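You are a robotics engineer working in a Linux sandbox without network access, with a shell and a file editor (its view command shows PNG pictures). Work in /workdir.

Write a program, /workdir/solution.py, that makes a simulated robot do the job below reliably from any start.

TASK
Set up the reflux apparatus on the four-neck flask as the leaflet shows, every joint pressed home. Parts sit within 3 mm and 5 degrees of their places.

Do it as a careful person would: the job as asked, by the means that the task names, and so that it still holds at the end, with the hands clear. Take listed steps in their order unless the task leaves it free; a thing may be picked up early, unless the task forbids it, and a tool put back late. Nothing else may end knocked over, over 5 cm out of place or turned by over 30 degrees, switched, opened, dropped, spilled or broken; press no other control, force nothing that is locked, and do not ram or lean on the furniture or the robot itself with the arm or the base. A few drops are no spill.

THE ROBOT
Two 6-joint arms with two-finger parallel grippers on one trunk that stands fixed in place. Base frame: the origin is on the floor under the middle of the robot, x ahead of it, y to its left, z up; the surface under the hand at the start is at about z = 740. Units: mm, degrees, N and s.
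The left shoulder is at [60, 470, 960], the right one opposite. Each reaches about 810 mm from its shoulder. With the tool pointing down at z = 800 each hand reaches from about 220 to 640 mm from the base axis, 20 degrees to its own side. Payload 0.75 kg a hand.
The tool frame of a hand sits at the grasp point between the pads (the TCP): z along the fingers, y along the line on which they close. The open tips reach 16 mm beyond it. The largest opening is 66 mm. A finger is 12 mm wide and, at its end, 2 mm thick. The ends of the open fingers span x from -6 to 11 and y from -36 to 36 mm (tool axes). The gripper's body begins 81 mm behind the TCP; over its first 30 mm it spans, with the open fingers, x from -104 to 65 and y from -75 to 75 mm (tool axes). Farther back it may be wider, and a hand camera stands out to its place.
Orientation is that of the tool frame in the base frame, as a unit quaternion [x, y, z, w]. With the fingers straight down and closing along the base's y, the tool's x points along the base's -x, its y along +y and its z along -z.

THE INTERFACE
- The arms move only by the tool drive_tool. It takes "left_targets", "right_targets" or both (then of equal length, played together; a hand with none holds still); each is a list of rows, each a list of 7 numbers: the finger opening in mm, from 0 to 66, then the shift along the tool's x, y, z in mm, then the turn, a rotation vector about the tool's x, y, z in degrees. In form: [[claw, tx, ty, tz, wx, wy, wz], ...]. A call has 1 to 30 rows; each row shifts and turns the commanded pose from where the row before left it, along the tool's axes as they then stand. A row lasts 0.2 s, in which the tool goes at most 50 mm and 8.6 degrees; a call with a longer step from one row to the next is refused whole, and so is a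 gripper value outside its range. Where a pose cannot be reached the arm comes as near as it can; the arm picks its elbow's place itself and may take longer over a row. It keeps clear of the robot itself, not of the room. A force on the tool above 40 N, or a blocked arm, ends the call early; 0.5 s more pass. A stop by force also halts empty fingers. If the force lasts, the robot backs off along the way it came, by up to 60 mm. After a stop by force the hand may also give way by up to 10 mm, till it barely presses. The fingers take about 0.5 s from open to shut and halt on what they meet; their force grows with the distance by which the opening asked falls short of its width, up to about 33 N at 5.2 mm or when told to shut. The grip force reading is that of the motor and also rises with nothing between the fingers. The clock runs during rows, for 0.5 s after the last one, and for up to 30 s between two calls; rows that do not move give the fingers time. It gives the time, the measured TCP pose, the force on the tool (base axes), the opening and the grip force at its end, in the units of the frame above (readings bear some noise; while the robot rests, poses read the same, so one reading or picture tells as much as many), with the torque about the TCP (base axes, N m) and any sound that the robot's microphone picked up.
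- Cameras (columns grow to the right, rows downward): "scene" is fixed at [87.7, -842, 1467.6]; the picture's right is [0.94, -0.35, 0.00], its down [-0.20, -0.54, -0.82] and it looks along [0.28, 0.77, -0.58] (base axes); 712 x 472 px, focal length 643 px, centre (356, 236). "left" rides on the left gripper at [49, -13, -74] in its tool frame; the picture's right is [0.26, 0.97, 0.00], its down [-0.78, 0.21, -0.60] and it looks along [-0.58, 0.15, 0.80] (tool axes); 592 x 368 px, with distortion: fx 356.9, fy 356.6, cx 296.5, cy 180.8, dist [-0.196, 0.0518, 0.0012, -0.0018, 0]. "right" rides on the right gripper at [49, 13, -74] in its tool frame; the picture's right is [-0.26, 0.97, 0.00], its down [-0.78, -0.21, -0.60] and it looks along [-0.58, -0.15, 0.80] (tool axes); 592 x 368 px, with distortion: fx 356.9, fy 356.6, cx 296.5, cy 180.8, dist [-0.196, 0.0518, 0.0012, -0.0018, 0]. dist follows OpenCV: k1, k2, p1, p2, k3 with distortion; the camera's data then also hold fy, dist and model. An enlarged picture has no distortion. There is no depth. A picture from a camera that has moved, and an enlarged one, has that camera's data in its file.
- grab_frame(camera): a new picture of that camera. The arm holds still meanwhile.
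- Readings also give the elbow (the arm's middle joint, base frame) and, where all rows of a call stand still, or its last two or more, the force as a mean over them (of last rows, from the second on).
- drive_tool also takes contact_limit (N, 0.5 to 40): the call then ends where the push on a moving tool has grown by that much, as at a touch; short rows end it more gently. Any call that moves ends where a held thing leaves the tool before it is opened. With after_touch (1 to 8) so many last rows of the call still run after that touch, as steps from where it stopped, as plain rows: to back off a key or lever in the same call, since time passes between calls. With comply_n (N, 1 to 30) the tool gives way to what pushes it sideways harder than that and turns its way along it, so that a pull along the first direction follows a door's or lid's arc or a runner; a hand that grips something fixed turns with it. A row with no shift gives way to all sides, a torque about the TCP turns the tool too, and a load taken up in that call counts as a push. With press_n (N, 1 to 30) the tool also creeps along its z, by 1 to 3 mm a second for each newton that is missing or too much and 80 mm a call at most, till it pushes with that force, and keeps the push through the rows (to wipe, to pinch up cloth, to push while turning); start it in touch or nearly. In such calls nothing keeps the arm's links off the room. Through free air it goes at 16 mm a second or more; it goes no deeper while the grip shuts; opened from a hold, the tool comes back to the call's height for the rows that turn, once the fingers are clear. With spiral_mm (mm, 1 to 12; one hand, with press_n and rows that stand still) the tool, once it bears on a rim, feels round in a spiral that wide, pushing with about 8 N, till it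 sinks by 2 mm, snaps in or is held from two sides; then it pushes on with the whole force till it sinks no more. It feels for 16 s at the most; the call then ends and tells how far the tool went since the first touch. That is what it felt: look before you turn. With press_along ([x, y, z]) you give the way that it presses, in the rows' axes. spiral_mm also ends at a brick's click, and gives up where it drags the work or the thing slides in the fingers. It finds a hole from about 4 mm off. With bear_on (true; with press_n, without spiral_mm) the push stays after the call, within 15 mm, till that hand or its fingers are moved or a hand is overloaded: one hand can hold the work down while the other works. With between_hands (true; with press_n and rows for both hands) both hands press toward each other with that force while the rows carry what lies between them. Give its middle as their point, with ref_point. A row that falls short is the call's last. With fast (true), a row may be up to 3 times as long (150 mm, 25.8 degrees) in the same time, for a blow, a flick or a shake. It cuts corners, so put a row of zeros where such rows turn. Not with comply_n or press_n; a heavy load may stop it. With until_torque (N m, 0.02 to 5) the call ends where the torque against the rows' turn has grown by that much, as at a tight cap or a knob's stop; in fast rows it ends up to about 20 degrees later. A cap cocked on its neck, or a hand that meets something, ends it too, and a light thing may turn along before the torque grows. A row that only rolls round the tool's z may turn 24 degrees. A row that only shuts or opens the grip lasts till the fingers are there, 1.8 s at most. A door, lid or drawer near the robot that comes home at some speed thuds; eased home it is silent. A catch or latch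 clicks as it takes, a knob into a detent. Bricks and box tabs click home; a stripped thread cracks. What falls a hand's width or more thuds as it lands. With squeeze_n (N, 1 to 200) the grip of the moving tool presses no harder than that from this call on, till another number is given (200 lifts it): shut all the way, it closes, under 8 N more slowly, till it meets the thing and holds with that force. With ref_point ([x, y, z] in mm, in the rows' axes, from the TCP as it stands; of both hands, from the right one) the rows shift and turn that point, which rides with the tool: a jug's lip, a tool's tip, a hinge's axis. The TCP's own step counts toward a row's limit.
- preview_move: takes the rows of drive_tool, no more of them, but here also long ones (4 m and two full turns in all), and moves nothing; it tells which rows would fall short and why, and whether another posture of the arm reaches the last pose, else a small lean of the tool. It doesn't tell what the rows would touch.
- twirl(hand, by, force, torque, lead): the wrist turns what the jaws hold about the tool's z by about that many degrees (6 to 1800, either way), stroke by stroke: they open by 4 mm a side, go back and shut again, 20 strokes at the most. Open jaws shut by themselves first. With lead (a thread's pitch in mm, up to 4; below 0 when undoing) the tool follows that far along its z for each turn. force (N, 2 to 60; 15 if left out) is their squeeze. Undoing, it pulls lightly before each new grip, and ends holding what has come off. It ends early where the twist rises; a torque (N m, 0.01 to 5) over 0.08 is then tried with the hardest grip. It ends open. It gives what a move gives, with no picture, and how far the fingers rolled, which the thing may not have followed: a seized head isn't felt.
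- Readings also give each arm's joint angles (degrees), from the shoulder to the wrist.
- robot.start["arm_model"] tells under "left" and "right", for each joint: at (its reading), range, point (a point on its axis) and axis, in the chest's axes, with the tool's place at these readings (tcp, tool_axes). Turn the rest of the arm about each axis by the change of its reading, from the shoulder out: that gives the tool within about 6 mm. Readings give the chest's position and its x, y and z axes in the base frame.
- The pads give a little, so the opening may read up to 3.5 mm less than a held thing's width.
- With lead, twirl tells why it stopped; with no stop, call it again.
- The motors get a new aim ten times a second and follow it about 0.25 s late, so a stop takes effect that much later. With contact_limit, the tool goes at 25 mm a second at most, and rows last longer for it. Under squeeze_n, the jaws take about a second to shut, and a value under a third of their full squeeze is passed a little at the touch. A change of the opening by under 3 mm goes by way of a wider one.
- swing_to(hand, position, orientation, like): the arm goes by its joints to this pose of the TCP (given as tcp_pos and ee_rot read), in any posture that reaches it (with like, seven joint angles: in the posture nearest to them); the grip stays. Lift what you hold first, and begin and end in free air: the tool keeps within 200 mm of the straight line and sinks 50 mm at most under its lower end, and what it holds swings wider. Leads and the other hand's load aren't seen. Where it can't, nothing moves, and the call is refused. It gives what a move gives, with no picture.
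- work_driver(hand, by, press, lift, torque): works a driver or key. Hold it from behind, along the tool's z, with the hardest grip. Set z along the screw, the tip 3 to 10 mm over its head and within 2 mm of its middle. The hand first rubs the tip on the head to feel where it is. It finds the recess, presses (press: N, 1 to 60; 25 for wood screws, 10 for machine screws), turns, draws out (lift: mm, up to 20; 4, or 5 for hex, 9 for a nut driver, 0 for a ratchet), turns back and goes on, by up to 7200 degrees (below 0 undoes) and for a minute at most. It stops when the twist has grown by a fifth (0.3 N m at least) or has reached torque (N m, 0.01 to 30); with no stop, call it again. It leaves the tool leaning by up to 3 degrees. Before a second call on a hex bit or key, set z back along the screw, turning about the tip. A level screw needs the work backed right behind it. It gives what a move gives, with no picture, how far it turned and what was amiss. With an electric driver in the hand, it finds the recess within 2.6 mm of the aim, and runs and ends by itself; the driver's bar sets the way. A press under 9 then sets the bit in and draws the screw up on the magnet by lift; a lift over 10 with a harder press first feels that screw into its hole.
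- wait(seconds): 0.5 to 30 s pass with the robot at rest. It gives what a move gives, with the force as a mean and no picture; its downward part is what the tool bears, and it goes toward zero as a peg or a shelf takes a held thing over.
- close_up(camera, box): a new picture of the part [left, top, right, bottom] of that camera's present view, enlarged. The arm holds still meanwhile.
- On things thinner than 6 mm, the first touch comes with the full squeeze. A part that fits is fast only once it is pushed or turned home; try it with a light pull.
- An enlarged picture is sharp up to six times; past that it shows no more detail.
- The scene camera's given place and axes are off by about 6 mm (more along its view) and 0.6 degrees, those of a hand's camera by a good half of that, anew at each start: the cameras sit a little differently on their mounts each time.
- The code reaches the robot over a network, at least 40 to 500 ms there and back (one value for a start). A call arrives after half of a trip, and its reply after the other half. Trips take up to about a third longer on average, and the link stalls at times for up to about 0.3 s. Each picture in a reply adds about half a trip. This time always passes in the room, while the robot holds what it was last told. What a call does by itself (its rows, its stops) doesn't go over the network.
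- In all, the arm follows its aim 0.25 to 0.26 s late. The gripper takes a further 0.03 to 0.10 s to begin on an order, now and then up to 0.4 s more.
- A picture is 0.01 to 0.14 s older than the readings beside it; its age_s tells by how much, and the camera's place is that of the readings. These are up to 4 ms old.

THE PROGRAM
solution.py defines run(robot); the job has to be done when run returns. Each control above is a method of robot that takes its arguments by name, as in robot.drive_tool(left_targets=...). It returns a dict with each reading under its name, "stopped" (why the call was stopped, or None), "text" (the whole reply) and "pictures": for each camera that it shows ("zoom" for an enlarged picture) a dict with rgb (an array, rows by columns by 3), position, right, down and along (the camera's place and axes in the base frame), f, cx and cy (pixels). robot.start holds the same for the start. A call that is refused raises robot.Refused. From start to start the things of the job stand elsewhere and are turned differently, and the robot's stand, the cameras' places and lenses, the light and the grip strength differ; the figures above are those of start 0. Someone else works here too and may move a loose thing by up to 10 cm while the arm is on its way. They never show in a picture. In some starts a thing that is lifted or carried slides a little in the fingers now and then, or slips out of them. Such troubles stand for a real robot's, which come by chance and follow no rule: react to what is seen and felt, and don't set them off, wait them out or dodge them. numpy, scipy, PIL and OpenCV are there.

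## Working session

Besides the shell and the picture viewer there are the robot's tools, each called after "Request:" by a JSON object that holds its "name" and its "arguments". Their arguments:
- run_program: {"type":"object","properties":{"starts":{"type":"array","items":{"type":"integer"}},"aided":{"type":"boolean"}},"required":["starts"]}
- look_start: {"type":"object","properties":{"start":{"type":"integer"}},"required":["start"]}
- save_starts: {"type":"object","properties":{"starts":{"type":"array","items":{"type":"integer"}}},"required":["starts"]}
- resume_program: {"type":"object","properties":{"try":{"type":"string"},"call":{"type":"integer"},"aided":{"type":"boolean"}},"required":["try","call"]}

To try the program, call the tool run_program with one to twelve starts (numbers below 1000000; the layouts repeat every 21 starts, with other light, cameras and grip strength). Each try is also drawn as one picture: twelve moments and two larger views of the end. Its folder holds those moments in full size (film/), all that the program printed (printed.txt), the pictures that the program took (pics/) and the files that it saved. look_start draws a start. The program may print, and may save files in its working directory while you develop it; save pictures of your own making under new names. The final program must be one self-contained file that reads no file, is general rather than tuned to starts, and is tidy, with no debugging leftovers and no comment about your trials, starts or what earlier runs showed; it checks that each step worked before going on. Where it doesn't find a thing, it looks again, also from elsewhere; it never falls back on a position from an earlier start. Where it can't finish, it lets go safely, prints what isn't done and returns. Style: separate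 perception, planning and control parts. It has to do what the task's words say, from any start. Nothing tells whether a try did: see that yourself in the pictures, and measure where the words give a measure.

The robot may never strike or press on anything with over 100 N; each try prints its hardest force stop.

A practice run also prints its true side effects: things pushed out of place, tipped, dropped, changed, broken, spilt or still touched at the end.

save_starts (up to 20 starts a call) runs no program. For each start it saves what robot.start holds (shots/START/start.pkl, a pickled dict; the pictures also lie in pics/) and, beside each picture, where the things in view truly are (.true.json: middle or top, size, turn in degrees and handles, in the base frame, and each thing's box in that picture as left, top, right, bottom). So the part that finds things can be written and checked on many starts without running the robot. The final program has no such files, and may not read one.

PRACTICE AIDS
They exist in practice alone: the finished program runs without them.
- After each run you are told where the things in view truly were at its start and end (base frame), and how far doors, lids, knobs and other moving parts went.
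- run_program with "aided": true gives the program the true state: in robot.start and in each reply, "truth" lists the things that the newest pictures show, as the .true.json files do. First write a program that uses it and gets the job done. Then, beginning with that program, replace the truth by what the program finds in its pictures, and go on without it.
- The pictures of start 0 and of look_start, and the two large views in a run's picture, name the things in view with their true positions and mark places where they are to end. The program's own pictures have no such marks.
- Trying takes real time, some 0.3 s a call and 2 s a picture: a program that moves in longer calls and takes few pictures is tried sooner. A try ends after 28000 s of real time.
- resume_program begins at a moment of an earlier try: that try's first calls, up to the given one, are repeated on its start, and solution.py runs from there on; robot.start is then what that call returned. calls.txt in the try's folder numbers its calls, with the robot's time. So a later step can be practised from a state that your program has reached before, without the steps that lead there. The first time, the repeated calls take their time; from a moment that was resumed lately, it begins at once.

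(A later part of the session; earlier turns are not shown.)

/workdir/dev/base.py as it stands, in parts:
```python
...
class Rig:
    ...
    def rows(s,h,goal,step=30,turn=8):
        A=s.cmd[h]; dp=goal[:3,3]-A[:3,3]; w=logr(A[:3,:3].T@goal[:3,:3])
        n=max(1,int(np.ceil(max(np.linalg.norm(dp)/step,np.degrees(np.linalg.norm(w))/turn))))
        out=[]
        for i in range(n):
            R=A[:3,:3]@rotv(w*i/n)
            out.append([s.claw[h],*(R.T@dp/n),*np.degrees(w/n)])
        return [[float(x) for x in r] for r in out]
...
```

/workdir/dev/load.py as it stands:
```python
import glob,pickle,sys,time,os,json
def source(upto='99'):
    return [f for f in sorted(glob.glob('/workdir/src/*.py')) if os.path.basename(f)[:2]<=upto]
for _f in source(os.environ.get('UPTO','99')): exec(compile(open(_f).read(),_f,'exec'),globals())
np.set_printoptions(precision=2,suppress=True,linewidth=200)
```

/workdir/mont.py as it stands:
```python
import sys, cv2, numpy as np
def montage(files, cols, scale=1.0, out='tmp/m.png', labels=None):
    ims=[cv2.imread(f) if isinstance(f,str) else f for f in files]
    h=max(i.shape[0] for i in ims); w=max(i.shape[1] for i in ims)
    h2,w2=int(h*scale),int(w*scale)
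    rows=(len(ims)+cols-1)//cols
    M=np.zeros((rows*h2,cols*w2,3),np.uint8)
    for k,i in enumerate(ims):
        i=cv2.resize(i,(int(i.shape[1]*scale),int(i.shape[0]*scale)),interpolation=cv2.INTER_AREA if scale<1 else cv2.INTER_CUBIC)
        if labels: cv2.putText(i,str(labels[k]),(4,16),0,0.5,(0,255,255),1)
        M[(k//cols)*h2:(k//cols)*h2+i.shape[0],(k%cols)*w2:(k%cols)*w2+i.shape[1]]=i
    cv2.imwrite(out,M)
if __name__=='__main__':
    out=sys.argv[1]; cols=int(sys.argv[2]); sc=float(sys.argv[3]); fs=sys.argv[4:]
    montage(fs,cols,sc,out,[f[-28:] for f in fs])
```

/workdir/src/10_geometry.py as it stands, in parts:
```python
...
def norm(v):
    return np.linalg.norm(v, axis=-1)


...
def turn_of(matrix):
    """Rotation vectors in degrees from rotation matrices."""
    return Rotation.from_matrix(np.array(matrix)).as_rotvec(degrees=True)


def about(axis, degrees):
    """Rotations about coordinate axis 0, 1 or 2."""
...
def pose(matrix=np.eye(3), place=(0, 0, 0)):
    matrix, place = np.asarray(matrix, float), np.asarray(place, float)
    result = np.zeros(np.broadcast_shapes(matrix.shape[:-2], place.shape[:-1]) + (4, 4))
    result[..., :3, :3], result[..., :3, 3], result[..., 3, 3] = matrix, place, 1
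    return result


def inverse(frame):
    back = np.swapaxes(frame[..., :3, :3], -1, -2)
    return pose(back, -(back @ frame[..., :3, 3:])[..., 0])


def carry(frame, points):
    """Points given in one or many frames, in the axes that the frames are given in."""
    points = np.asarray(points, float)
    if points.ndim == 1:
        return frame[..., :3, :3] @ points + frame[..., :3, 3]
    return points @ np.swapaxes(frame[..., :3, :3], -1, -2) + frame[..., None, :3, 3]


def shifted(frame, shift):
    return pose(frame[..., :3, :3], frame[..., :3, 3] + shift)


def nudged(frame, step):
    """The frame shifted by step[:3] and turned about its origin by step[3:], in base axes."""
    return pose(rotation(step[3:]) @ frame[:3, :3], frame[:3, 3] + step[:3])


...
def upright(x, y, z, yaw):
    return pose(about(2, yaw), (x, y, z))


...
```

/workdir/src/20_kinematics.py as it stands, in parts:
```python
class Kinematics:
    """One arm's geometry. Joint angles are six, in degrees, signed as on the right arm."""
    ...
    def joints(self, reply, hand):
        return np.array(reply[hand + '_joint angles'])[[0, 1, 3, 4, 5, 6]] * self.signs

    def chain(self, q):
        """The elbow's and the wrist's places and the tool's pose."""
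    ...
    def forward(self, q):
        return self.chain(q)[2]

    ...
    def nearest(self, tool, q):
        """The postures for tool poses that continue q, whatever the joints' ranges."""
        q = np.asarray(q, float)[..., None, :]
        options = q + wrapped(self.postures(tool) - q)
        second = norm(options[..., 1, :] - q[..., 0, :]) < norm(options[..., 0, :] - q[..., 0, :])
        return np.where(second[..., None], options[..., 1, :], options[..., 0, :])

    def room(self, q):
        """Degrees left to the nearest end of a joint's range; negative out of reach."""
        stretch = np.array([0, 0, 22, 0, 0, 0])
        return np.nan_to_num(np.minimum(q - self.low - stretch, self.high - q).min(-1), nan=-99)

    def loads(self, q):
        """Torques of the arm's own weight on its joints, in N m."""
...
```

```bash
cd /workdir; cat > solution.py <<'E'
import sys
sys.path.insert(0,'/workdir/dev')
from load import *
def run(robot):
    log=[]
    K={h:Kinematics(robot.start,h) for h in HANDS}
    def T(r,h): return pose(Rotation.from_quat(r[h+'_ee_rot']).as_matrix(),r[h+'_tcp_pos'])
    def mir(q,h): return q*(np.array([-1,1,1,-1,1,-1]) if h=='left' else 1)
    def go(qs,cur,tag):
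        kw={}
        for h in HANDS:
            k=K[h]; rows=[]; c=cur
            for q in qs:
                d=inverse(k.forward(mir(c,h)))@k.forward(mir(q,h)); rows.append([66.,*map(float,d[:3,3]),*map(float,turn_of(d[:3,:3]))]); c=q
            kw[h+'_targets']=rows
        r=robot.drive_tool(**kw)
        for h in HANDS: log.append((tag,h,mir(qs[-1],h),K[h].nearest(T(r,h),mir(qs[-1],h)),np.r_[r[h+'_ft_force'],r[h+'_moment']],r['stopped']))
        return qs[-1]
    rng=np.random.default_rng(1); n=0
    while n<9:
        q0=np.array([rng.uniform(0,25),rng.uniform(-30,35),rng.uniform(45,130),rng.uniform(-100,100),rng.choice([-1,1])*rng.uniform(30,95),rng.uniform(-150,150)])
        e,w,G=K['right'].chain(q0)
        if not(G[2,3]>1110 and w[2]>1110 and G[2,3]<1300 and G[1,3]<-170 and G[0,3]<590 and G[0,3]>200): continue
        n+=1
        for h in HANDS:
            G=K[h].forward(mir(q0,h))
            robot.swing_to(hand=h,position=list(map(float,G[:3,3])),orientation=list(map(float,Rotation.from_matrix(G[:3,:3]).as_quat())),like=list(map(float,np.insert(mir(q0,h)*K[h].signs,2,0))))
        cur=q0
        for s in(1,-1):
            cur=go([q0-s*1.5,q0-s*3,q0-s*3,q0-s*2,q0-s,q0],cur,'slow%d'%s)
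            cur=go([q0+s*a for a in(-.6,-1.2,-1.2,0,1,1,-.8,-.8,.6,.6,-.4,-.4,.2,.2,0)],cur,'dither%d'%s)
            cur=go([q0-s*1.5,q0-s*3,q0-s*3,q0-s*1.5,q0-s*1,q0-s*.6,q0-s*.3,q0-s*.1,q0],cur,'eased%d'%s)
    pickle.dump((log,robot.start),open('data.pkl','wb'))
E
python3 - <<'E'
import sys; sys.path.insert(0,'/workdir/dev')
from load import *
s=pickle.load(open('/workdir/shots/0/start.pkl','rb'))
for h in HANDS:
    k=Kinematics(s,h); q=k.joints(s,h); print(h,q,k.forward(q)[:3,3],s[h+'_tcp_pos'])
E
```

```text
left [-60.9  21.1  56.7  -0.1 103.5 -60.6] [ 279.83   74.15 1082.03] [279.7, 74.4, 1082.1]
right [50.7 10.3 76.7  0.2 94.1 50.4] [ 318.14 -153.72 1060.48] [318.1, -154.1, 1060.5]
```

Request:
{"name": "run_program", "arguments": {"starts": [0,3], "aided": true}}

```text
start 0: the program crashed; ended at 24 s after 9 calls; force stops 0; side effects: none; picture: runs/009_start0/film.png
truly, at the start (base frame, mm): red septum middle [283.0, -95.0, 761.0], turned -60.0 degrees; thermometer adapter middle [430.0, -278.0, 769.0], turned -40.0 degrees; dropping funnel middle [452.0, 132.0, 830.0], turned -7.0 degrees; bulb condenser middle [316.0, 131.0, 834.0], turned 168.0 degrees; yellow thermometer middle [359.0, 70.0, 861.0], turned -89.0 degrees; green stopper middle [324.0, -160.0, 762.0], turned -53.0 degrees; drying tube middle [501.0, -217.0, 795.0], turned -82.0 degrees; glassware holder middle [359.0, 70.0, 782.0], turned -89.0 degrees; glassware holder middle [380.0, -350.0, 759.0], turned -90.0 degrees; scrap tray middle [315.0, 295.0, 754.0], turned -90.0 degrees; leaflet middle [637.0, -281.0, 873.0], turned -91.0 degrees; clogged cartridge middle [470.0, 280.0, 770.0], turned -90.0 degrees
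truly, at the end (base frame, mm): red septum middle [283.0, -95.0, 761.0], turned -60.0 degrees; thermometer adapter middle [430.0, -278.0, 769.0], turned -40.0 degrees; dropping funnel middle [452.0, 132.0, 830.0], turned -7.0 degrees; bulb condenser middle [316.0, 131.0, 834.0], turned 168.0 degrees; yellow thermometer middle [359.0, 70.0, 861.0], turned -89.0 degrees; green stopper middle [324.0, -160.0, 762.0], turned -53.0 degrees; drying tube middle [501.0, -217.0, 795.0], turned -82.0 degrees; leaflet middle [637.0, -281.0, 873.0], turned -91.0 degrees
Traceback (most recent call last):
  File "solution.py", line 27, in run
    robot.swing_to(hand=h,position=list(map(float,G[:3,3])),orientation=list(map(float,Rotation.from_matrix(G[:3,:3]).as_quat())),like=list(map(float,np.insert(mir(q0,h)*K[h].signs,2,0))))
    ~~~~~~~~~~~~~~^^^^^^^^^^^^^^^^^^^^^^^^^^^^^^^^^^^^^^^^^^^^^^^^^^^^^^^^^^^^^^^^^^^^^^^^^^^^^^^^^^^^^^^^^^^^^^^^^^^^^^^^^^^^^^^^^^^^^^^^^^^^^^^^^^^^^^^^^^^^^^^^^^^^^^^^^^^^^^^^^^^^^^^^^^
Refused: it found no way there; nothing moved

start 3: the program ran to its end; ended at 217 s after 72 calls; force stops 0; side effects: none; picture: runs/009_start3/film.png
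truly, at the start (base frame, mm): red septum middle [449.0, -191.0, 761.0], turned 93.0 degrees; thermometer adapter middle [320.0, -170.0, 769.0], turned 12.0 degrees; dropping funnel middle [345.0, 193.0, 830.0], turned -90.0 degrees; bulb condenser middle [535.0, 217.0, 834.0], turned -18.0 degrees; yellow thermometer middle [516.0, 283.0, 861.0], turned -101.0 degrees; green stopper middle [294.0, 159.0, 762.0], turned 64.0 degrees; drying tube middle [421.0, -75.0, 799.0], turned 132.0 degrees; glassware holder middle [454.0, -56.0, 759.0], turned -94.0 degrees; glassware holder middle [516.0, 283.0, 782.0], turned -101.0 degrees
truly, at the end (base frame, mm): red septum middle [449.0, -191.0, 761.0], turned 93.0 degrees; thermometer adapter middle [320.0, -170.0, 769.0], turned 12.0 degrees; dropping funnel middle [345.0, 193.0, 830.0], turned -90.0 degrees; bulb condenser middle [535.0, 217.0, 834.0], turned -18.0 degrees; yellow thermometer middle [516.0, 283.0, 861.0], turned -101.0 degrees; green stopper middle [294.0, 159.0, 762.0], turned 64.0 degrees; drying tube middle [421.0, -75.0, 799.0], turned 132.0 degrees
```

```bash
cd /workdir; cat > tmp/servo.py <<'E'
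import sys; sys.path.insert(0,'/workdir/dev')
from load import *
log,start=pickle.load(open('runs/009_start3/data.pkl','rb'))
def jac(k,q):
    T=k.forward(q); return np.stack([gap(T,k.forward(q+.01*e))/.01 for e in np.eye(6)],1)
for h in HANDS:
  k=Kinematics(start,h); L=[l for l in log if l[1]==h]; print(h,[l[5] for l in L if l[5]])
  sg=np.array([-1,1,1,-1,1,-1]) if h=='left' else np.ones(6)
  lag=np.array([l[2]-l[3] for l in L]).reshape(9,6,6); ld=np.array([k.loads(l[2]) for l in L]).reshape(9,6,6)[:,0]
  for i,n in enumerate(('slow','dither','eased')):
    hy=(lag[:,i]-lag[:,i+3])/2*sg; mid=(lag[:,i]+lag[:,i+3])/2
    print(n,'hyst',hy.mean(0),'sd',hy.std(0),'mid',mid.mean(0),'sd',mid.std(0))
  mid=lag.mean(1)
  for j in range(6):
    print(j,'load',ld[:,j],'\n  mid ',mid[:,j],'\n  hy  ',((lag[:,0]-lag[:,3]+lag[:,2]-lag[:,5])/4*sg)[:,j])
  tau=np.array([np.r_[jac(k,l[3])[:3]*.0573,jac(k,l[3])[3:]].T@l[4] for l in L]); lg=lag.reshape(-1,6); LD=np.repeat(ld,6,0)
  for j in range(6):
    A=np.c_[lg[:,j],LD[:,j],np.ones(len(LD))]; c=np.linalg.lstsq(A,tau[:,j],rcond=None)[0]; print('tau',j,c,np.std(A@c-tau[:,j]).round(2),np.std(tau[:,j]).round(2))
E
python3 tmp/servo.py
```

```text
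left []
slow hyst [0.34 0.44 0.46 0.26 0.2  0.24] sd [0.18 0.15 0.24 0.32 0.16 0.4 ] mid [ 0.01 -0.66 -0.58 -0.14 -0.07  0.04] sd [0.25 0.21 0.16 0.47 0.17 0.36]
dither hyst [ 0.   -0.02 -0.09 -0.1   0.06  0.09] sd [0.09 0.17 0.31 0.24 0.15 0.25] mid [-0.02 -0.55 -0.6  -0.09 -0.17  0.09] sd [0.15 0.37 0.36 0.35 0.28 0.19]
eased hyst [0.39 0.4  0.43 0.15 0.09 0.2 ] sd [0.07 0.12 0.11 0.12 0.14 0.24] mid [-0.01 -0.72 -0.59 -0.03 -0.11 -0.02] sd [0.15 0.27 0.13 0.41 0.18 0.14]
0 load [0. 0. 0. 0. 0. 0. 0. 0. 0.] 
  mid  [ 0.09 -0.01 -0.04 -0.22  0.09 -0.13  0.13  0.08 -0.03] 
  hy   [0.44 0.4  0.48 0.16 0.45 0.41 0.16 0.3  0.47]
1 load [7.04 3.94 4.77 4.7  4.16 2.95 3.07 4.23 2.09] 
  mid  [-1.19 -0.58 -0.78 -0.71 -0.59 -0.22 -0.55 -0.84 -0.36] 
  hy   [0.61 0.33 0.55 0.44 0.45 0.31 0.35 0.43 0.31]
2 load [3.74 4.43 3.85 4.33 4.37 4.26 4.39 4.3  3.77] 
  mid  [-0.34 -0.69 -0.54 -0.55 -0.63 -0.95 -0.57 -0.45 -0.57] 
  hy   [0.46 0.56 0.4  0.47 0.39 0.39 0.63 0.37 0.33]
3 load [ 0.85  0.41 -0.85 -0.46  0.35 -0.35  0.06  0.08  0.87] 
  mid  [-0.49 -0.16  0.39  0.56 -0.24  0.32 -0.43 -0.24 -0.48] 
  hy   [ 0.21  0.02  0.33  0.39 -0.05  0.18  0.48  0.14  0.18]
4 load [-0.09  0.42 -0.05  0.38  0.52  0.6   0.78  0.67 -0.03] 
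  mid  [-0.06 -0.14  0.06 -0.04 -0.13 -0.09 -0.33 -0.39  0.07] 
  hy   [ 0.2   0.08  0.25 -0.02  0.12  0.27  0.13  0.14  0.15]
5 load [-0.04 -0.11 -0.07  0.09 -0.02  0.12 -0.12 -0.06 -0.  ] 
  mid  [ 0.11 -0.05 -0.01 -0.21  0.1  -0.08  0.3   0.2  -0.06] 
  hy   [ 0.37  0.33  0.09 -0.11  0.48  0.28 -0.28  0.28  0.52]
tau 0 [-0.48  0.   -0.02] 0.35 0.39
tau 1 [-1.25 -0.17  0.04] 0.42 0.67
tau 2 [-1.04  0.01 -0.49] 0.47 0.7
tau 3 [-0.18 -0.05 -0.02] 0.21 0.23
tau 4 [-0.45 -0.09  0.04] 0.31 0.33
tau 5 [-0.06 -0.07 -0.01] 0.06 0.06
right []
slow hyst [0.34 0.51 0.52 0.22 0.2  0.25] sd [0.12 0.2  0.17 0.2  0.16 0.28] mid [ 0.11 -0.7  -0.57 -0.03 -0.09  0.13] sd [0.15 0.24 0.25 0.38 0.29 0.18]
dither hyst [ 0.03 -0.   -0.08  0.04 -0.08 -0.02] sd [0.15 0.18 0.24 0.19 0.2  0.22] mid [ 0.04 -0.67 -0.64 -0.04 -0.14  0.17] sd [0.14 0.28 0.2  0.35 0.22 0.18]
eased hyst [0.33 0.42 0.54 0.26 0.1  0.14] sd [0.14 0.12 0.15 0.18 0.12 0.27] mid [ 0.06 -0.64 -0.65 -0.03 -0.05  0.08] sd [0.11 0.28 0.22 0.45 0.12 0.22]
0 load [0. 0. 0. 0. 0. 0. 0. 0. 0.] 
  mid  [-0.07  0.1   0.1   0.13 -0.02  0.05  0.24  0.12 -0.03] 
  hy   [0.39 0.18 0.42 0.37 0.35 0.23 0.24 0.46 0.38]
1 load [7.04 3.94 4.77 4.7  4.16 2.95 3.07 4.23 2.09] 
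  mid  [-1.18 -0.62 -0.87 -0.85 -0.56 -0.42 -0.55 -0.64 -0.34] 
  hy   [0.62 0.61 0.59 0.44 0.49 0.37 0.29 0.55 0.24]
2 load [3.74 4.43 3.85 4.33 4.36 4.26 4.39 4.3  3.77] 
  mid  [-0.38 -0.87 -0.45 -0.58 -0.68 -0.6  -0.59 -0.8  -0.62] 
  hy   [0.64 0.39 0.38 0.69 0.51 0.38 0.62 0.54 0.65]
3 load [-0.85 -0.41  0.85  0.46 -0.35  0.35 -0.06 -0.08 -0.87] 
  mid  [ 0.46  0.22 -0.51 -0.27  0.18 -0.33 -0.51  0.01  0.46] 
  hy   [0.23 0.27 0.18 0.17 0.06 0.51 0.38 0.08 0.29]
4 load [-0.09  0.42 -0.05  0.38  0.52  0.6   0.78  0.67 -0.03] 
  mid  [-0.01 -0.12  0.18  0.02 -0.13 -0.15 -0.47 -0.2   0.04] 
  hy   [0.15 0.26 0.23 0.03 0.13 0.22 0.19 0.02 0.13]
5 load [ 0.04  0.11  0.07 -0.09  0.02 -0.12  0.12  0.06  0.  ] 
  mid  [-0.07  0.13  0.13  0.04  0.05  0.16  0.5   0.14  0.06] 
  hy   [ 0.41  0.12  0.2   0.22  0.25 -0.19 -0.02  0.39  0.37]
tau 0 [-0.37  0.    0.06] 0.3 0.32
tau 1 [-1.36 -0.22  0.22] 0.4 0.72
tau 2 [-1.28 -0.07 -0.33] 0.53 0.86
tau 3 [-0.17 -0.07 -0.05] 0.26 0.27
tau 4 [-0.55 -0.12  0.02] 0.31 0.35
tau 5 [-0.06  0.07 -0.  ] 0.05 0.06
```

```bash
cd /workdir; cat > dev/exp.py <<'E'
import sys; sys.path.insert(0,'/workdir/dev')
from load import *
SAG=np.array([0,.16,.15,.5,.35,.5]); FRIC=np.array([.36,.46,.48,.2,.15,.22])
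OFF0={'right':np.array([0.35,0,-0.3,-1.37,1.37,-0.5]),'left':np.array([0.8,0.8,-0.5,-3,1.1,-2.75])*[-1,1,1,-1,1,-1]}
class XArm:
    def __init__(s,robot,h):
        s.robot=robot;s.h=h;s.k=Kinematics(robot.start,h);s.read(robot.start);s.aim=s.q.copy();s.claw=66.;s.off=OFF0[h].copy()
    def read(s,r):
        s.r=r;h=s.h; s.T=pose(Rotation.from_quat(r[h+'_ee_rot']).as_matrix(),r[h+'_tcp_pos']); s.q=s.k.nearest(s.T,s.k.joints(r,h)); s.F=np.array(r[h+'_ft_force']); s.w=r[h+'_grip_width']
    def true(s): return s.k.forward(s.q+s.off)
    def jq(s,T,near=None): return s.k.nearest(T,s.q if near is None else near)-s.off
    def send(s,aims,**kw):
        rows=[];cur=s.aim
        for a in aims:
            g=gap(s.k.forward(cur),s.k.forward(a)); n=int(max(norm(g[:3])/45,norm(g[3:])/8,abs(a-cur).max()/10))+1
            for i in range(n):
                d=inverse(s.k.forward(cur+(a-cur)*i/n))@s.k.forward(cur+(a-cur)*(i+1)/n); rows.append([float(s.claw),*map(float,d[:3,3]),*map(float,turn_of(d[:3,:3]))])
            cur=a
        for i in range(0,len(rows),30):
            s.read(s.robot.drive_tool(**{s.h+'_targets':rows[i:i+30]},**kw))
            if s.r['stopped']: print('STOP',s.r['stopped']); s.aim=s.q-SAG*s.k.loads(s.q); return
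        s.aim=cur
    def follow(s,qs,**kw):
        qs=np.array(qs); d=np.diff(np.r_[[s.q],qs],axis=0); assert (s.k.room(qs)>0).all(),qs
        s.send(qs-SAG*s.k.loads(qs)+FRIC*np.tanh(d/.08),**kw)
    def joint(s,q,step=6):
        n=int(abs(q-s.q).max()/step)+2; t=np.arange(1,n+1)/n; s.follow(s.q+(q-s.q)*(t*t*(3-2*t))[:,None])
    def line(s,T,step=15,**kw):
        A=s.true(); g=gap(A,T); n=int(max(norm(g[:3])/step,norm(g[3:])/5))+2; t=np.arange(1,n+1)/n; qs=[];q=s.q
        for u in t*t*(3-2*t): q=s.jq(nudged(A,g*u),q); qs.append(q)
        s.follow(qs,**kw)
    def settle(s,T,point=(0,0,0),tol=.8,n=5):
        E=[]
        for i in range(n+1):
            e=carry(T,point)-carry(s.true(),point); E.append(round(float(norm(e)),1))
            if norm(e)<tol or i==n: break
            q=s.jq(T); d=q-s.q; mv=abs(d)>np.array([.08,.08,.08,.3,.15,.4]); mid=s.q-SAG*s.k.loads(s.q)
            lag=(s.aim-mid)*np.sign(d); a=np.where(mv,mid+np.sign(d)*np.maximum(lag,FRIC*.8)+d*.8,mid); s.send([a])
        return E
    def grip(s,w,**kw): s.claw=w; s.send([s.aim]*4,**kw)
    def still(s,n=3,**kw):
        s.read(s.robot.drive_tool(**{s.h+'_targets':[[float(s.claw),0,0,0,0,0,0]]*n},**kw)); s.aim=s.q-SAG*s.k.loads(s.q); return s.r
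    def jac(s):
        T=s.k.forward(s.q); return np.stack([gap(T,s.k.forward(s.q+.01*e))/.01 for e in np.eye(6)],1)
    def txt(s):
        return ' | '.join(l for l in s.r['text'].split('\n') if not l.startswith(('left_','right_','chest','time','left joints','right joints')))
def truth(robot,name,cam='scene'):
    r=robot.grab_frame(camera=cam); t=[t for t in r['truth'] if name in t['name']]
    return (np.array(t[0]['centre']),t[0]['tilt'],t[0]['yaw'],t[0]['size']) if t else None
def toolR(az,pitch,roll=0): return about(2,az)@about(1,180-pitch)@about(2,roll)
def neck(S,k):
    if k=='C': return S@pose(np.eye(3),(0,0,159))
    az={'L':90,'F':180,'R':270}[k]; return S@pose(about(2,az))@pose(about(1,28),(49.1,0,145))
E
cat > solution.py <<'E'
import sys
sys.path.insert(0,'/workdir/dev')
from exp import *
def run(robot):
    a=XArm(robot,'right'); l=XArm(robot,'left')
    l.joint(l.q+[50,-30,20,0,0,0])
    S=upright(400,-150,740,0)
    P=np.array([283,-95,740+35.]); G=pose(toolR(0,20,180),P)
    G=pose(toolR(0,20,0),P)
    pre=shifted(G,-G[:3,2]*90); a.line(pre,30); print(a.settle(pre)); robot.grab_frame(camera='right')
    a.claw=50; a.line(G); print(a.settle(G)); robot.grab_frame(camera='right')
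    a.grip(0); print('w',a.w,a.r['right_finger_force'],a.txt(),truth(robot,'septum','right'),a.true()[:3,3])
    up=shifted(G,[0,0,200]); a.line(up); t=truth(robot,'septum','right'); print('w',a.w,t,carry(inverse(a.true()),t[0]))
    H=inverse(G)@upright(283,-95,740,0)   # part in tool
    N=neck(S,'F')@pose(about(2,180)); 
    at=lambda z: N@pose(np.eye(3),(0,0,z))@inverse(H)
    a.line(at(30)); a.line(at(6)); print(a.settle(at(6),H[:3,3])); t=truth(robot,'septum','right'); print(t,carry(inverse(N),t[0]))
    robot.close_up(camera='scene',box=[300,200,450,300])
    for z in(0,-5,-10,-15,-20,-25,-30,-35,-40,-45,-50):
        q=a.jq(at(z)); a.follow([q]); t=truth(robot,'septum','right')
        print(z,carry(inverse(N),carry(a.true(),H[:3,3])),carry(inverse(N),t[0]),t[1],a.F@N[:3,:3],a.txt())
    a.grip(50); print(truth(robot,'septum','right'))
    a.line(shifted(a.true(),-a.true()[:3,2]*80)); t=truth(robot,'septum','right'); print(t,carry(inverse(N),t[0]))
E
```

```text
(no output)
```

Request:
{"name": "run_program", "arguments": {"starts": [0], "aided": true}}

```text
start 0: the program ran to its end; ended at 41 s after 51 calls; force stops 4, the hardest at 54 N; side effects: none; picture: runs/010_start0/film.png
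truly, at the start (base frame, mm): red septum middle [283.0, -95.0, 761.0], turned -60.0 degrees; thermometer adapter middle [430.0, -278.0, 769.0], turned -40.0 degrees; dropping funnel middle [452.0, 132.0, 830.0], turned -7.0 degrees; bulb condenser middle [316.0, 131.0, 834.0], turned 168.0 degrees; yellow thermometer middle [359.0, 70.0, 861.0], turned -89.0 degrees; green stopper middle [324.0, -160.0, 762.0], turned -53.0 degrees; drying tube middle [501.0, -217.0, 795.0], turned -82.0 degrees; glassware holder middle [359.0, 70.0, 782.0], turned -89.0 degrees; glassware holder middle [380.0, -350.0, 759.0], turned -90.0 degrees; scrap tray middle [315.0, 295.0, 754.0], turned -90.0 degrees; leaflet middle [637.0, -281.0, 873.0], turned -91.0 degrees; clogged cartridge middle [470.0, 280.0, 770.0], turned -90.0 degrees
truly, at the end (base frame, mm): red septum middle [352.0, -150.0, 881.0], turned -63.0 degrees; thermometer adapter middle [430.0, -278.0, 769.0], turned -40.0 degrees; dropping funnel middle [452.0, 132.0, 830.0], turned -7.0 degrees; bulb condenser middle [316.0, 131.0, 834.0], turned 168.0 degrees; yellow thermometer middle [359.0, 70.0, 861.0], turned -89.0 degrees; green stopper middle [324.0, -160.0, 762.0], turned -53.0 degrees; drying tube middle [501.0, -217.0, 795.0], turned -82.0 degrees; glassware holder middle [380.0, -350.0, 759.0], turned -90.0 degrees; glassware holder middle [359.0, 70.0, 782.0], turned -89.0 degrees; leaflet middle [637.0, -281.0, 873.0], turned -91.0 degrees; filter hood middle [450.0, 390.0, 784.0], turned -90.0 degrees; clamp knob middle [300.0, 430.0, 754.0], turned -90.0 degrees; filter base middle [410.0, 530.0, 817.0], turned -90.0 degrees; clogged cartridge middle [470.0, 280.0, 770.0], turned -90.0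 degrees
6.0, 26.0, 42.0]) [ 6.92 -0.6  16.78]
[9.9, 3.0, 1.4, 5.8, 5.9, 3.9]
(array([ 339., -150.,  906.]), 27, -64.0, [26.0, 26.0, 42.0]) [-0.65  0.   24.13]
0 [5.21 1.17 5.77] [ 3.3  0.  20.9] 27 [ 0.67 -1.3   1.91] 
-5 [5.19 2.63 2.94] [ 1.89  1.   18.25] 27 [-1.26 -0.3   4.86] 
-10 [ 4.26  3.06 -2.74] [ 1.31  2.   12.9 ] 27 [-0.59 -0.9   3.15] 
-15 [ 3.6   3.14 -7.02] [1.2  2.   8.43] 27 [-1.28 -1.3   4.42] 
-20 [  3.46   2.67 -11.59] [1.08 1.   3.95] 27 [-2.26 -2.4   7.89] 
-25 [  3.47   2.56 -14.12] [0.56 1.   0.84] 27 [-4.94 -6.3  13.72] 
-30 [  3.83   2.59 -14.55] [0.56 1.   0.84] 27 [ -7.88 -12.8   26.5 ] 
STOP stopped in row 1 (right hand): the force on the tool passed its limit at 44 N (the readings are from after the stop); the commanded pose is now the measured one
-35 [  3.58   2.48 -13.98] [0.56 1.   0.84] 27 [-1.95 -1.1   4.43] stops so far: 1, the hardest at 44 N | stopped in row 1 (right hand): the force on the tool passed its limit at 44 N (the readings are from after the stop); the commanded pose is now the measured one
STOP stopped in row 1 (right hand): the force on the tool passed its limit at 49 N (the readings are from after the stop); the commanded pose is now the measured one
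-40 [  3.28   2.48 -14.1 ] [-0.33  1.    1.31] 28 [-1.94 -0.6   4.66] stops so far: 2, the hardest at 49 N | stopped in row 1 (right hand): the force on the tool passed its limit at 49 N (the readings are from after the stop); the commanded pose is now the measured one
STOP stopped in row 1 (right hand): the force on the tool passed its limit at 49 N (the readings are from after the stop); the commanded pose is now the measured one
-45 [  3.32   2.38 -14.09] [-0.33  1.    1.31] 28 [-1.28 -0.1   4.19] stops so far: 3, the hardest at 49 N | stopped in row 1 (right hand): the force on the tool passed its limit at 49 N (the readings are from after the stop); the commanded pose is now the measured one
STOP stopped in row 1 (right hand): the force on the tool passed its limit at 54 N (the readings are from after the stop); the commanded pose is now the measured one
-50 [  3.51   2.41 -14.12] [-0.33  1.    1.31] 28 [-1.59 -1.1   4.47] stops so far: 4, the hardest at 54 N | stopped in row 1 (right hand): the force on the tool passed its limit at 54 N (the readings are from after the stop); the commanded pose is now the measured one
(array([ 352., -150.,  881.]), 27, -63.0, [26.0, 26.0, 42.0])
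(array([ 352., -150.,  881.]), 27, -63.0, [26.0, 26.0, 42.0]) [-0.91  0.   -4.05]
```

```bash
cd /workdir; head -c 900 runs/010_start0/printed.txt; ls runs/010_start0/pics | head -50 | tr '\n' ' '; cd runs/010_start0/pics; python3 /workdir/mont.py /workdir/tmp/m.png 3 1 $(ls *.png | sed -n '4,9p')
```

```text
[9.4, 3.2, 0.5]
[13.2, 6.3, 2.2, 2.7, 4.6, 6.2]
w 24.0 33.2  (array([284., -92., 762.]), 6, -59.0, [26.0, 26.0, 42.0]) [285.22 -91.08 779.22]
w 24.0 (array([284., -94., 965.]), 6, -59.0, [26.0, 26.0, 42.0]) [ 6.92 -0.6  16.78]
[9.9, 3.0, 1.4, 5.8, 5.9, 3.9]
(array([ 339., -150.,  906.]), 27, -64.0, [26.0, 26.0, 42.0]) [-0.65  0.   24.13]
0 [5.21 1.17 5.77] [ 3.3  0.  20.9] 27 [ 0.67 -1.3   1.91] 
-5 [5.19 2.63 2.94] [ 1.89  1.   18.25] 27 [-1.26 -0.3   4.86] 
-10 [ 4.26  3.06 -2.74] [ 1.31  2.   12.9 ] 27 [-0.59 -0.9   3.15] 
-15 [ 3.6   3.14 -7.02] [1.2  2.   8.43] 27 [-1.28 -1.3   4.42] 
-20 [  3.46   2.67 -11.59] [1.08 1.   3.95] 27 [-2.26 -2.4   7.89] 
-25 [  3.47   2.56 -14.12] [0.56 1.   0.84] 27 [-4.94 -6.3  13.72] 
-30 [  3.83   2.59 -14.55] [0.56 1.   0.84] 27 [ -7.88 -12.8   26.5 ] 
STOP stopped in row 1 (right hand): the force on the tool passed its limit at 44 N (the readings000_left.json 000_left.png 000_right.json 000_right.png 000_scene.json 000_scene.png 006_right.json 006_right.png 014_right.json 014_right.png 016_right.json 016_right.png 019_right.json 019_right.png 028_right.json 028_right.png 029_zoom.json 029_zoom.png 031_right.json 031_right.png 033_right.json 033_right.png 035_right.json 035_right.png 038_right.json 038_right.png 040_right.json 040_right.png 042_right.json 042_right.png 044_right.json 044_right.png 046_right.json 046_right.png 049_right.json 049_right.png 051_right.json 051_right.png 053_right.json 053_right.png 055_right.json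 055_right.png 058_right.json 058_right.png 
```

View /workdir/tmp/m.png

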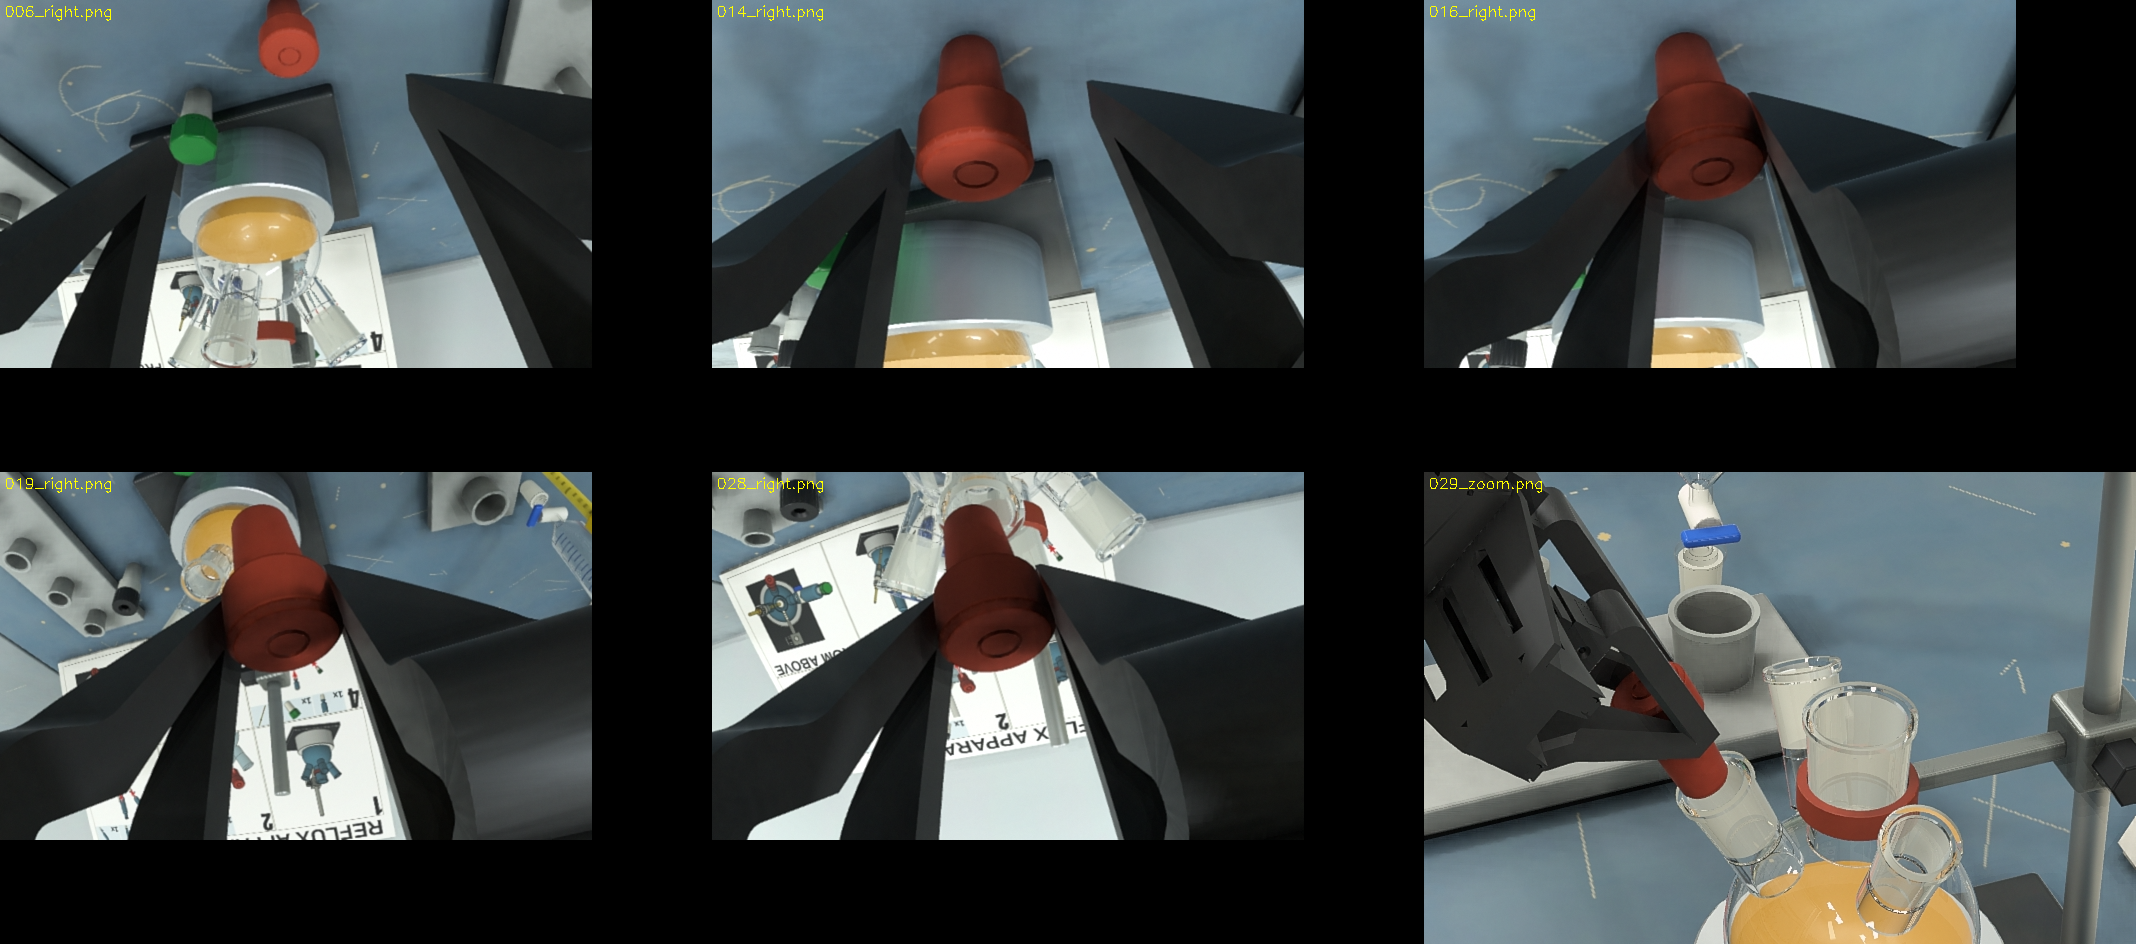

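```bash
cd /workdir; cat > solution.py <<'E'
import sys
sys.path.insert(0,'/workdir/dev')
from exp import *
def run(robot):
    a=XArm(robot,'right'); l=XArm(robot,'left')
    l.joint(l.q+[50,-30,20,0,0,0])
    q0=np.array([30,15,70,10,70,60.]); a.joint(q0); a.send([q0-1.5]*2); L=[]
    def go(q): a.send([q]); L.append((q-q0,a.q-q0,a.F))
    for u in np.arange(-1.5,1.5,.1): go(q0+u)
    for u in np.arange(1.5,-1.5,-.1): go(q0+u)
    for u in np.arange(-1.5,1.5,.1): go(q0-1.5+np.array([0,0,u+1.5,0,0,0]))
    for u in np.arange(15): go(a.aim)
    for u in np.arange(15): go(a.aim+.003*(-1)**u)
    pickle.dump(L,open('data.pkl','wb'))
E
cat > tmp/plot.py <<'E'
import numpy as np,cv2
def plot(series,out,W=1500,Hh=170):
    ims=[]
    for S in series:
        im=np.full((Hh,W,3),255,'u1'); lo=min(np.min(s) for s in S); hi=max(np.max(s) for s in S)
        for s,c in zip(S,[(0,0,0),(0,0,255),(255,0,0),(0,150,0)]):
            P=np.c_[np.linspace(40,W-10,len(s)),Hh-8-(np.array(s)-lo)/(hi-lo+1e-9)*(Hh-16)].astype(int); cv2.polylines(im,[P],False,c,1,cv2.LINE_AA)
            for p in P: cv2.circle(im,tuple(p),2,c,-1)
        cv2.putText(im,'%.1f'%hi,(0,14),0,.4,(0,0,0)); cv2.putText(im,'%.1f'%lo,(0,Hh-4),0,.4,(0,0,0)); im[-1]=128; ims.append(im)
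    cv2.imwrite(out,np.vstack(ims))
E
```

```text
(no output)
```

Request:
{"name": "run_program", "arguments": {"starts": [0], "aided": true}}

```text
start 0: the program ran to its end; ended at 100 s after 123 calls; force stops 0; side effects: none; picture: runs/011_start0/film.png
truly, at the start (base frame, mm): red septum middle [283.0, -95.0, 761.0], turned -60.0 degrees; thermometer adapter middle [430.0, -278.0, 769.0], turned -40.0 degrees; dropping funnel middle [452.0, 132.0, 830.0], turned -7.0 degrees; bulb condenser middle [316.0, 131.0, 834.0], turned 168.0 degrees; yellow thermometer middle [359.0, 70.0, 861.0], turned -89.0 degrees; green stopper middle [324.0, -160.0, 762.0], turned -53.0 degrees; drying tube middle [501.0, -217.0, 795.0], turned -82.0 degrees; glassware holder middle [359.0, 70.0, 782.0], turned -89.0 degrees; glassware holder middle [380.0, -350.0, 759.0], turned -90.0 degrees; scrap tray middle [315.0, 295.0, 754.0], turned -90.0 degrees; leaflet middle [637.0, -281.0, 873.0], turned -91.0 degrees; clogged cartridge middle [470.0, 280.0, 770.0], turned -90.0 degrees
truly, at the end (base frame, mm): red septum middle [283.0, -95.0, 761.0], turned -60.0 degrees; thermometer adapter middle [430.0, -278.0, 769.0], turned -40.0 degrees; dropping funnel middle [452.0, 132.0, 830.0], turned -7.0 degrees; bulb condenser middle [316.0, 131.0, 834.0], turned 168.0 degrees; yellow thermometer middle [359.0, 70.0, 861.0], turned -89.0 degrees; green stopper middle [324.0, -160.0, 762.0], turned -53.0 degrees; drying tube middle [501.0, -217.0, 795.0], turned -82.0 degrees; leaflet middle [637.0, -281.0, 873.0], turned -91.0 degrees; glassware holder middle [380.0, -350.0, 759.0], turned -90.0 degrees; filter hood middle [450.0, 390.0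, 784.0], turned -90.0 degrees; clamp knob middle [300.0, 430.0, 754.0], turned -90.0 degrees; filter base middle [410.0, 530.0, 817.0], turned -90.0 degrees; clogged cartridge middle [470.0, 280.0, 770.0], turned -90.0 degrees
```

```bash
cd /workdir; python3 - <<'E'
import sys,pickle,numpy as np; sys.path.insert(0,'tmp')
from plot import plot
L=pickle.load(open('runs/011_start0/data.pkl','rb')); c=np.array([l[0] for l in L]); m=np.array([l[1] for l in L])
plot([[c[:,j],m[:,j]] for j in range(6)],'tmp/m.png')
E
```

```text
(no output)
```

View /workdir/tmp/m.png

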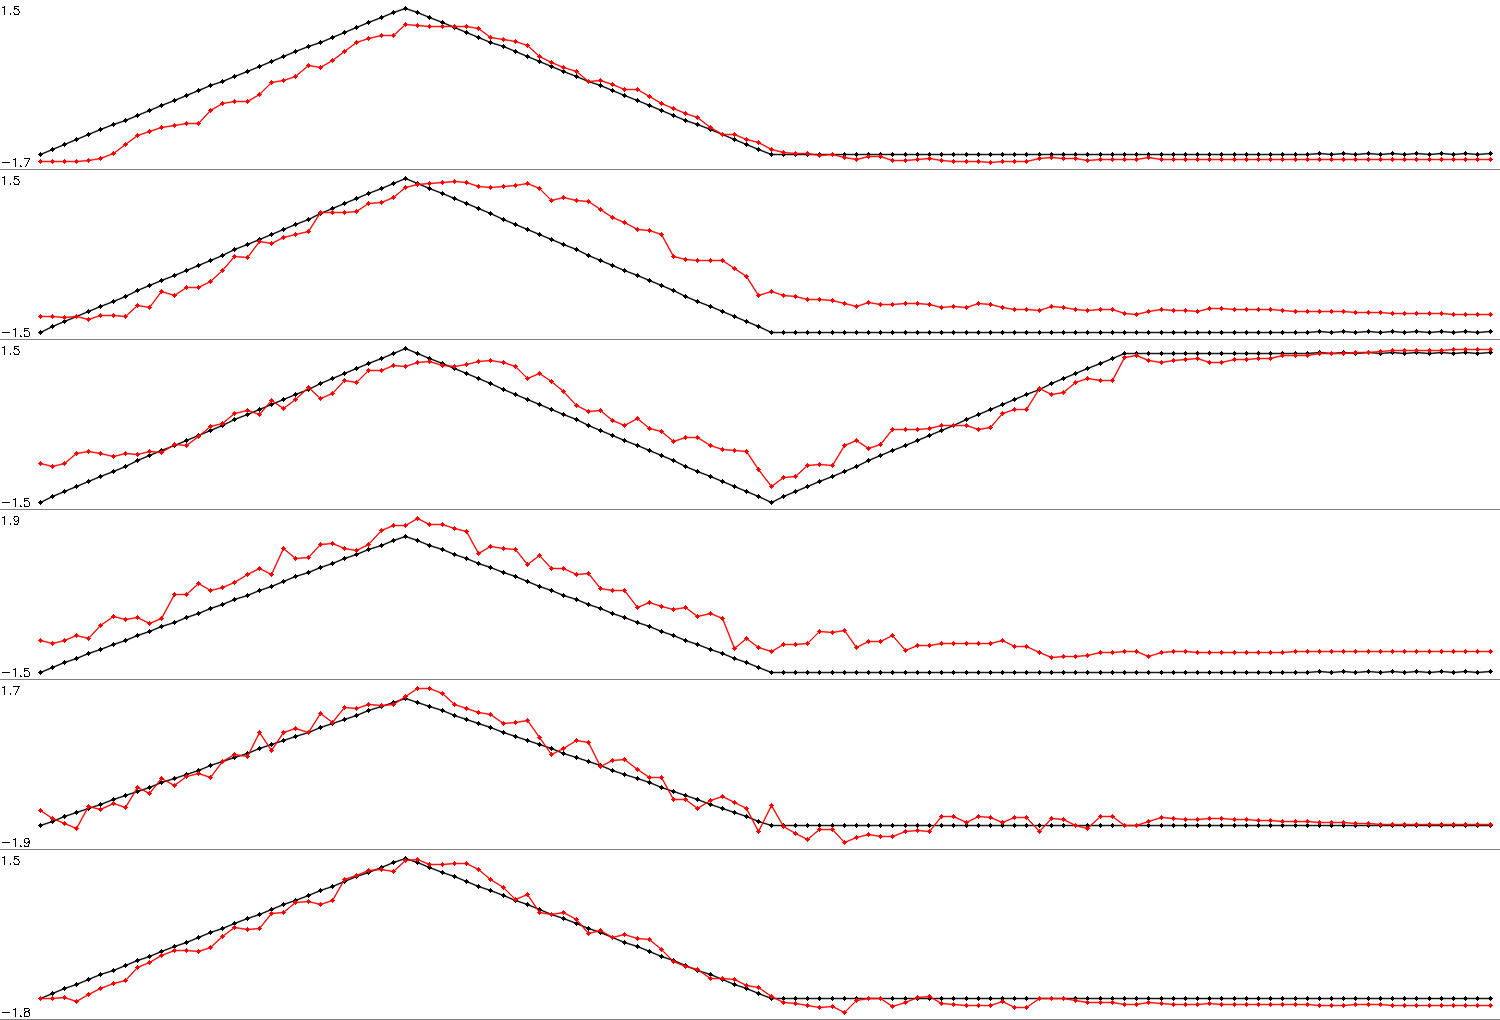

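```bash
cd /workdir; cat > solution.py <<'E'
import sys
sys.path.insert(0,'/workdir/dev')
from exp import *
def run(robot):
    a=XArm(robot,'right'); l=XArm(robot,'left')
    l.joint(l.q+[50,-30,20,0,0,0])
    q0=np.array([30,15,70,10,70,60.]); a.joint(q0); a.send([q0-2]*2); a.send([q0-1]*2); L=[]
    u=-1
    for n in (1,2,4,8,16,30):
        for i in range(12):
            a.send([q0+u+.1*(k+1)/n for k in range(n)]); u+=.1; L.append((u+np.zeros(6),a.q-q0,a.F))
    pickle.dump(L,open('data.pkl','wb'))
E
```

```text
(no output)
```

Request:
{"name": "run_program", "arguments": {"starts": [3], "aided": true}}

```text
start 3: the program ran to its end; ended at 218 s after 76 calls; force stops 0; side effects: none; picture: runs/012_start3/film.png
truly, at the start (base frame, mm): red septum middle [449.0, -191.0, 761.0], turned 93.0 degrees; thermometer adapter middle [320.0, -170.0, 769.0], turned 12.0 degrees; dropping funnel middle [345.0, 193.0, 830.0], turned -90.0 degrees; bulb condenser middle [535.0, 217.0, 834.0], turned -18.0 degrees; yellow thermometer middle [516.0, 283.0, 861.0], turned -101.0 degrees; green stopper middle [294.0, 159.0, 762.0], turned 64.0 degrees; drying tube middle [421.0, -75.0, 799.0], turned 132.0 degrees; glassware holder middle [454.0, -56.0, 759.0], turned -94.0 degrees; glassware holder middle [516.0, 283.0, 782.0], turned -101.0 degrees
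truly, at the end (base frame, mm): red septum middle [449.0, -191.0, 761.0], turned 93.0 degrees; thermometer adapter middle [320.0, -170.0, 769.0], turned 12.0 degrees; dropping funnel middle [345.0, 193.0, 830.0], turned -90.0 degrees; bulb condenser middle [535.0, 217.0, 834.0], turned -18.0 degrees; yellow thermometer middle [516.0, 283.0, 861.0], turned -101.0 degrees; green stopper middle [294.0, 159.0, 762.0], turned 64.0 degrees; drying tube middle [421.0, -75.0, 799.0], turned 132.0 degrees; glassware holder middle [454.0, -56.0, 759.0], turned -94.0 degrees; leaflet middle [689.0, -15.0, 873.0], turned -90.0 degrees; scrap tray middle [365.0, 545.0, 754.0], turned -90.0 degrees
```

```bash
cd /workdir; python3 - <<'E'
import sys,pickle,numpy as np; sys.path.insert(0,'tmp')
from plot import plot
L=pickle.load(open('runs/012_start3/data.pkl','rb')); c=np.array([l[0] for l in L]); m=np.array([l[1] for l in L])
plot([[m[:,j]-c[:,j]] for j in range(6)],'tmp/m.png',1000,110)
print(np.diff(m,axis=0,prepend=m[:1]-.1).reshape(6,12,6).std(1).round(2))
E
```

```text
[[0.08 0.1  0.16 0.18 0.23 0.1 ]
 [0.07 0.1  0.12 0.15 0.27 0.15]
 [0.11 0.16 0.1  0.2  0.26 0.13]
 [0.12 0.08 0.2  0.17 0.27 0.14]
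 [0.07 0.15 0.18 0.18 0.29 0.17]
 [0.04 0.12 0.08 0.14 0.17 0.12]]
```

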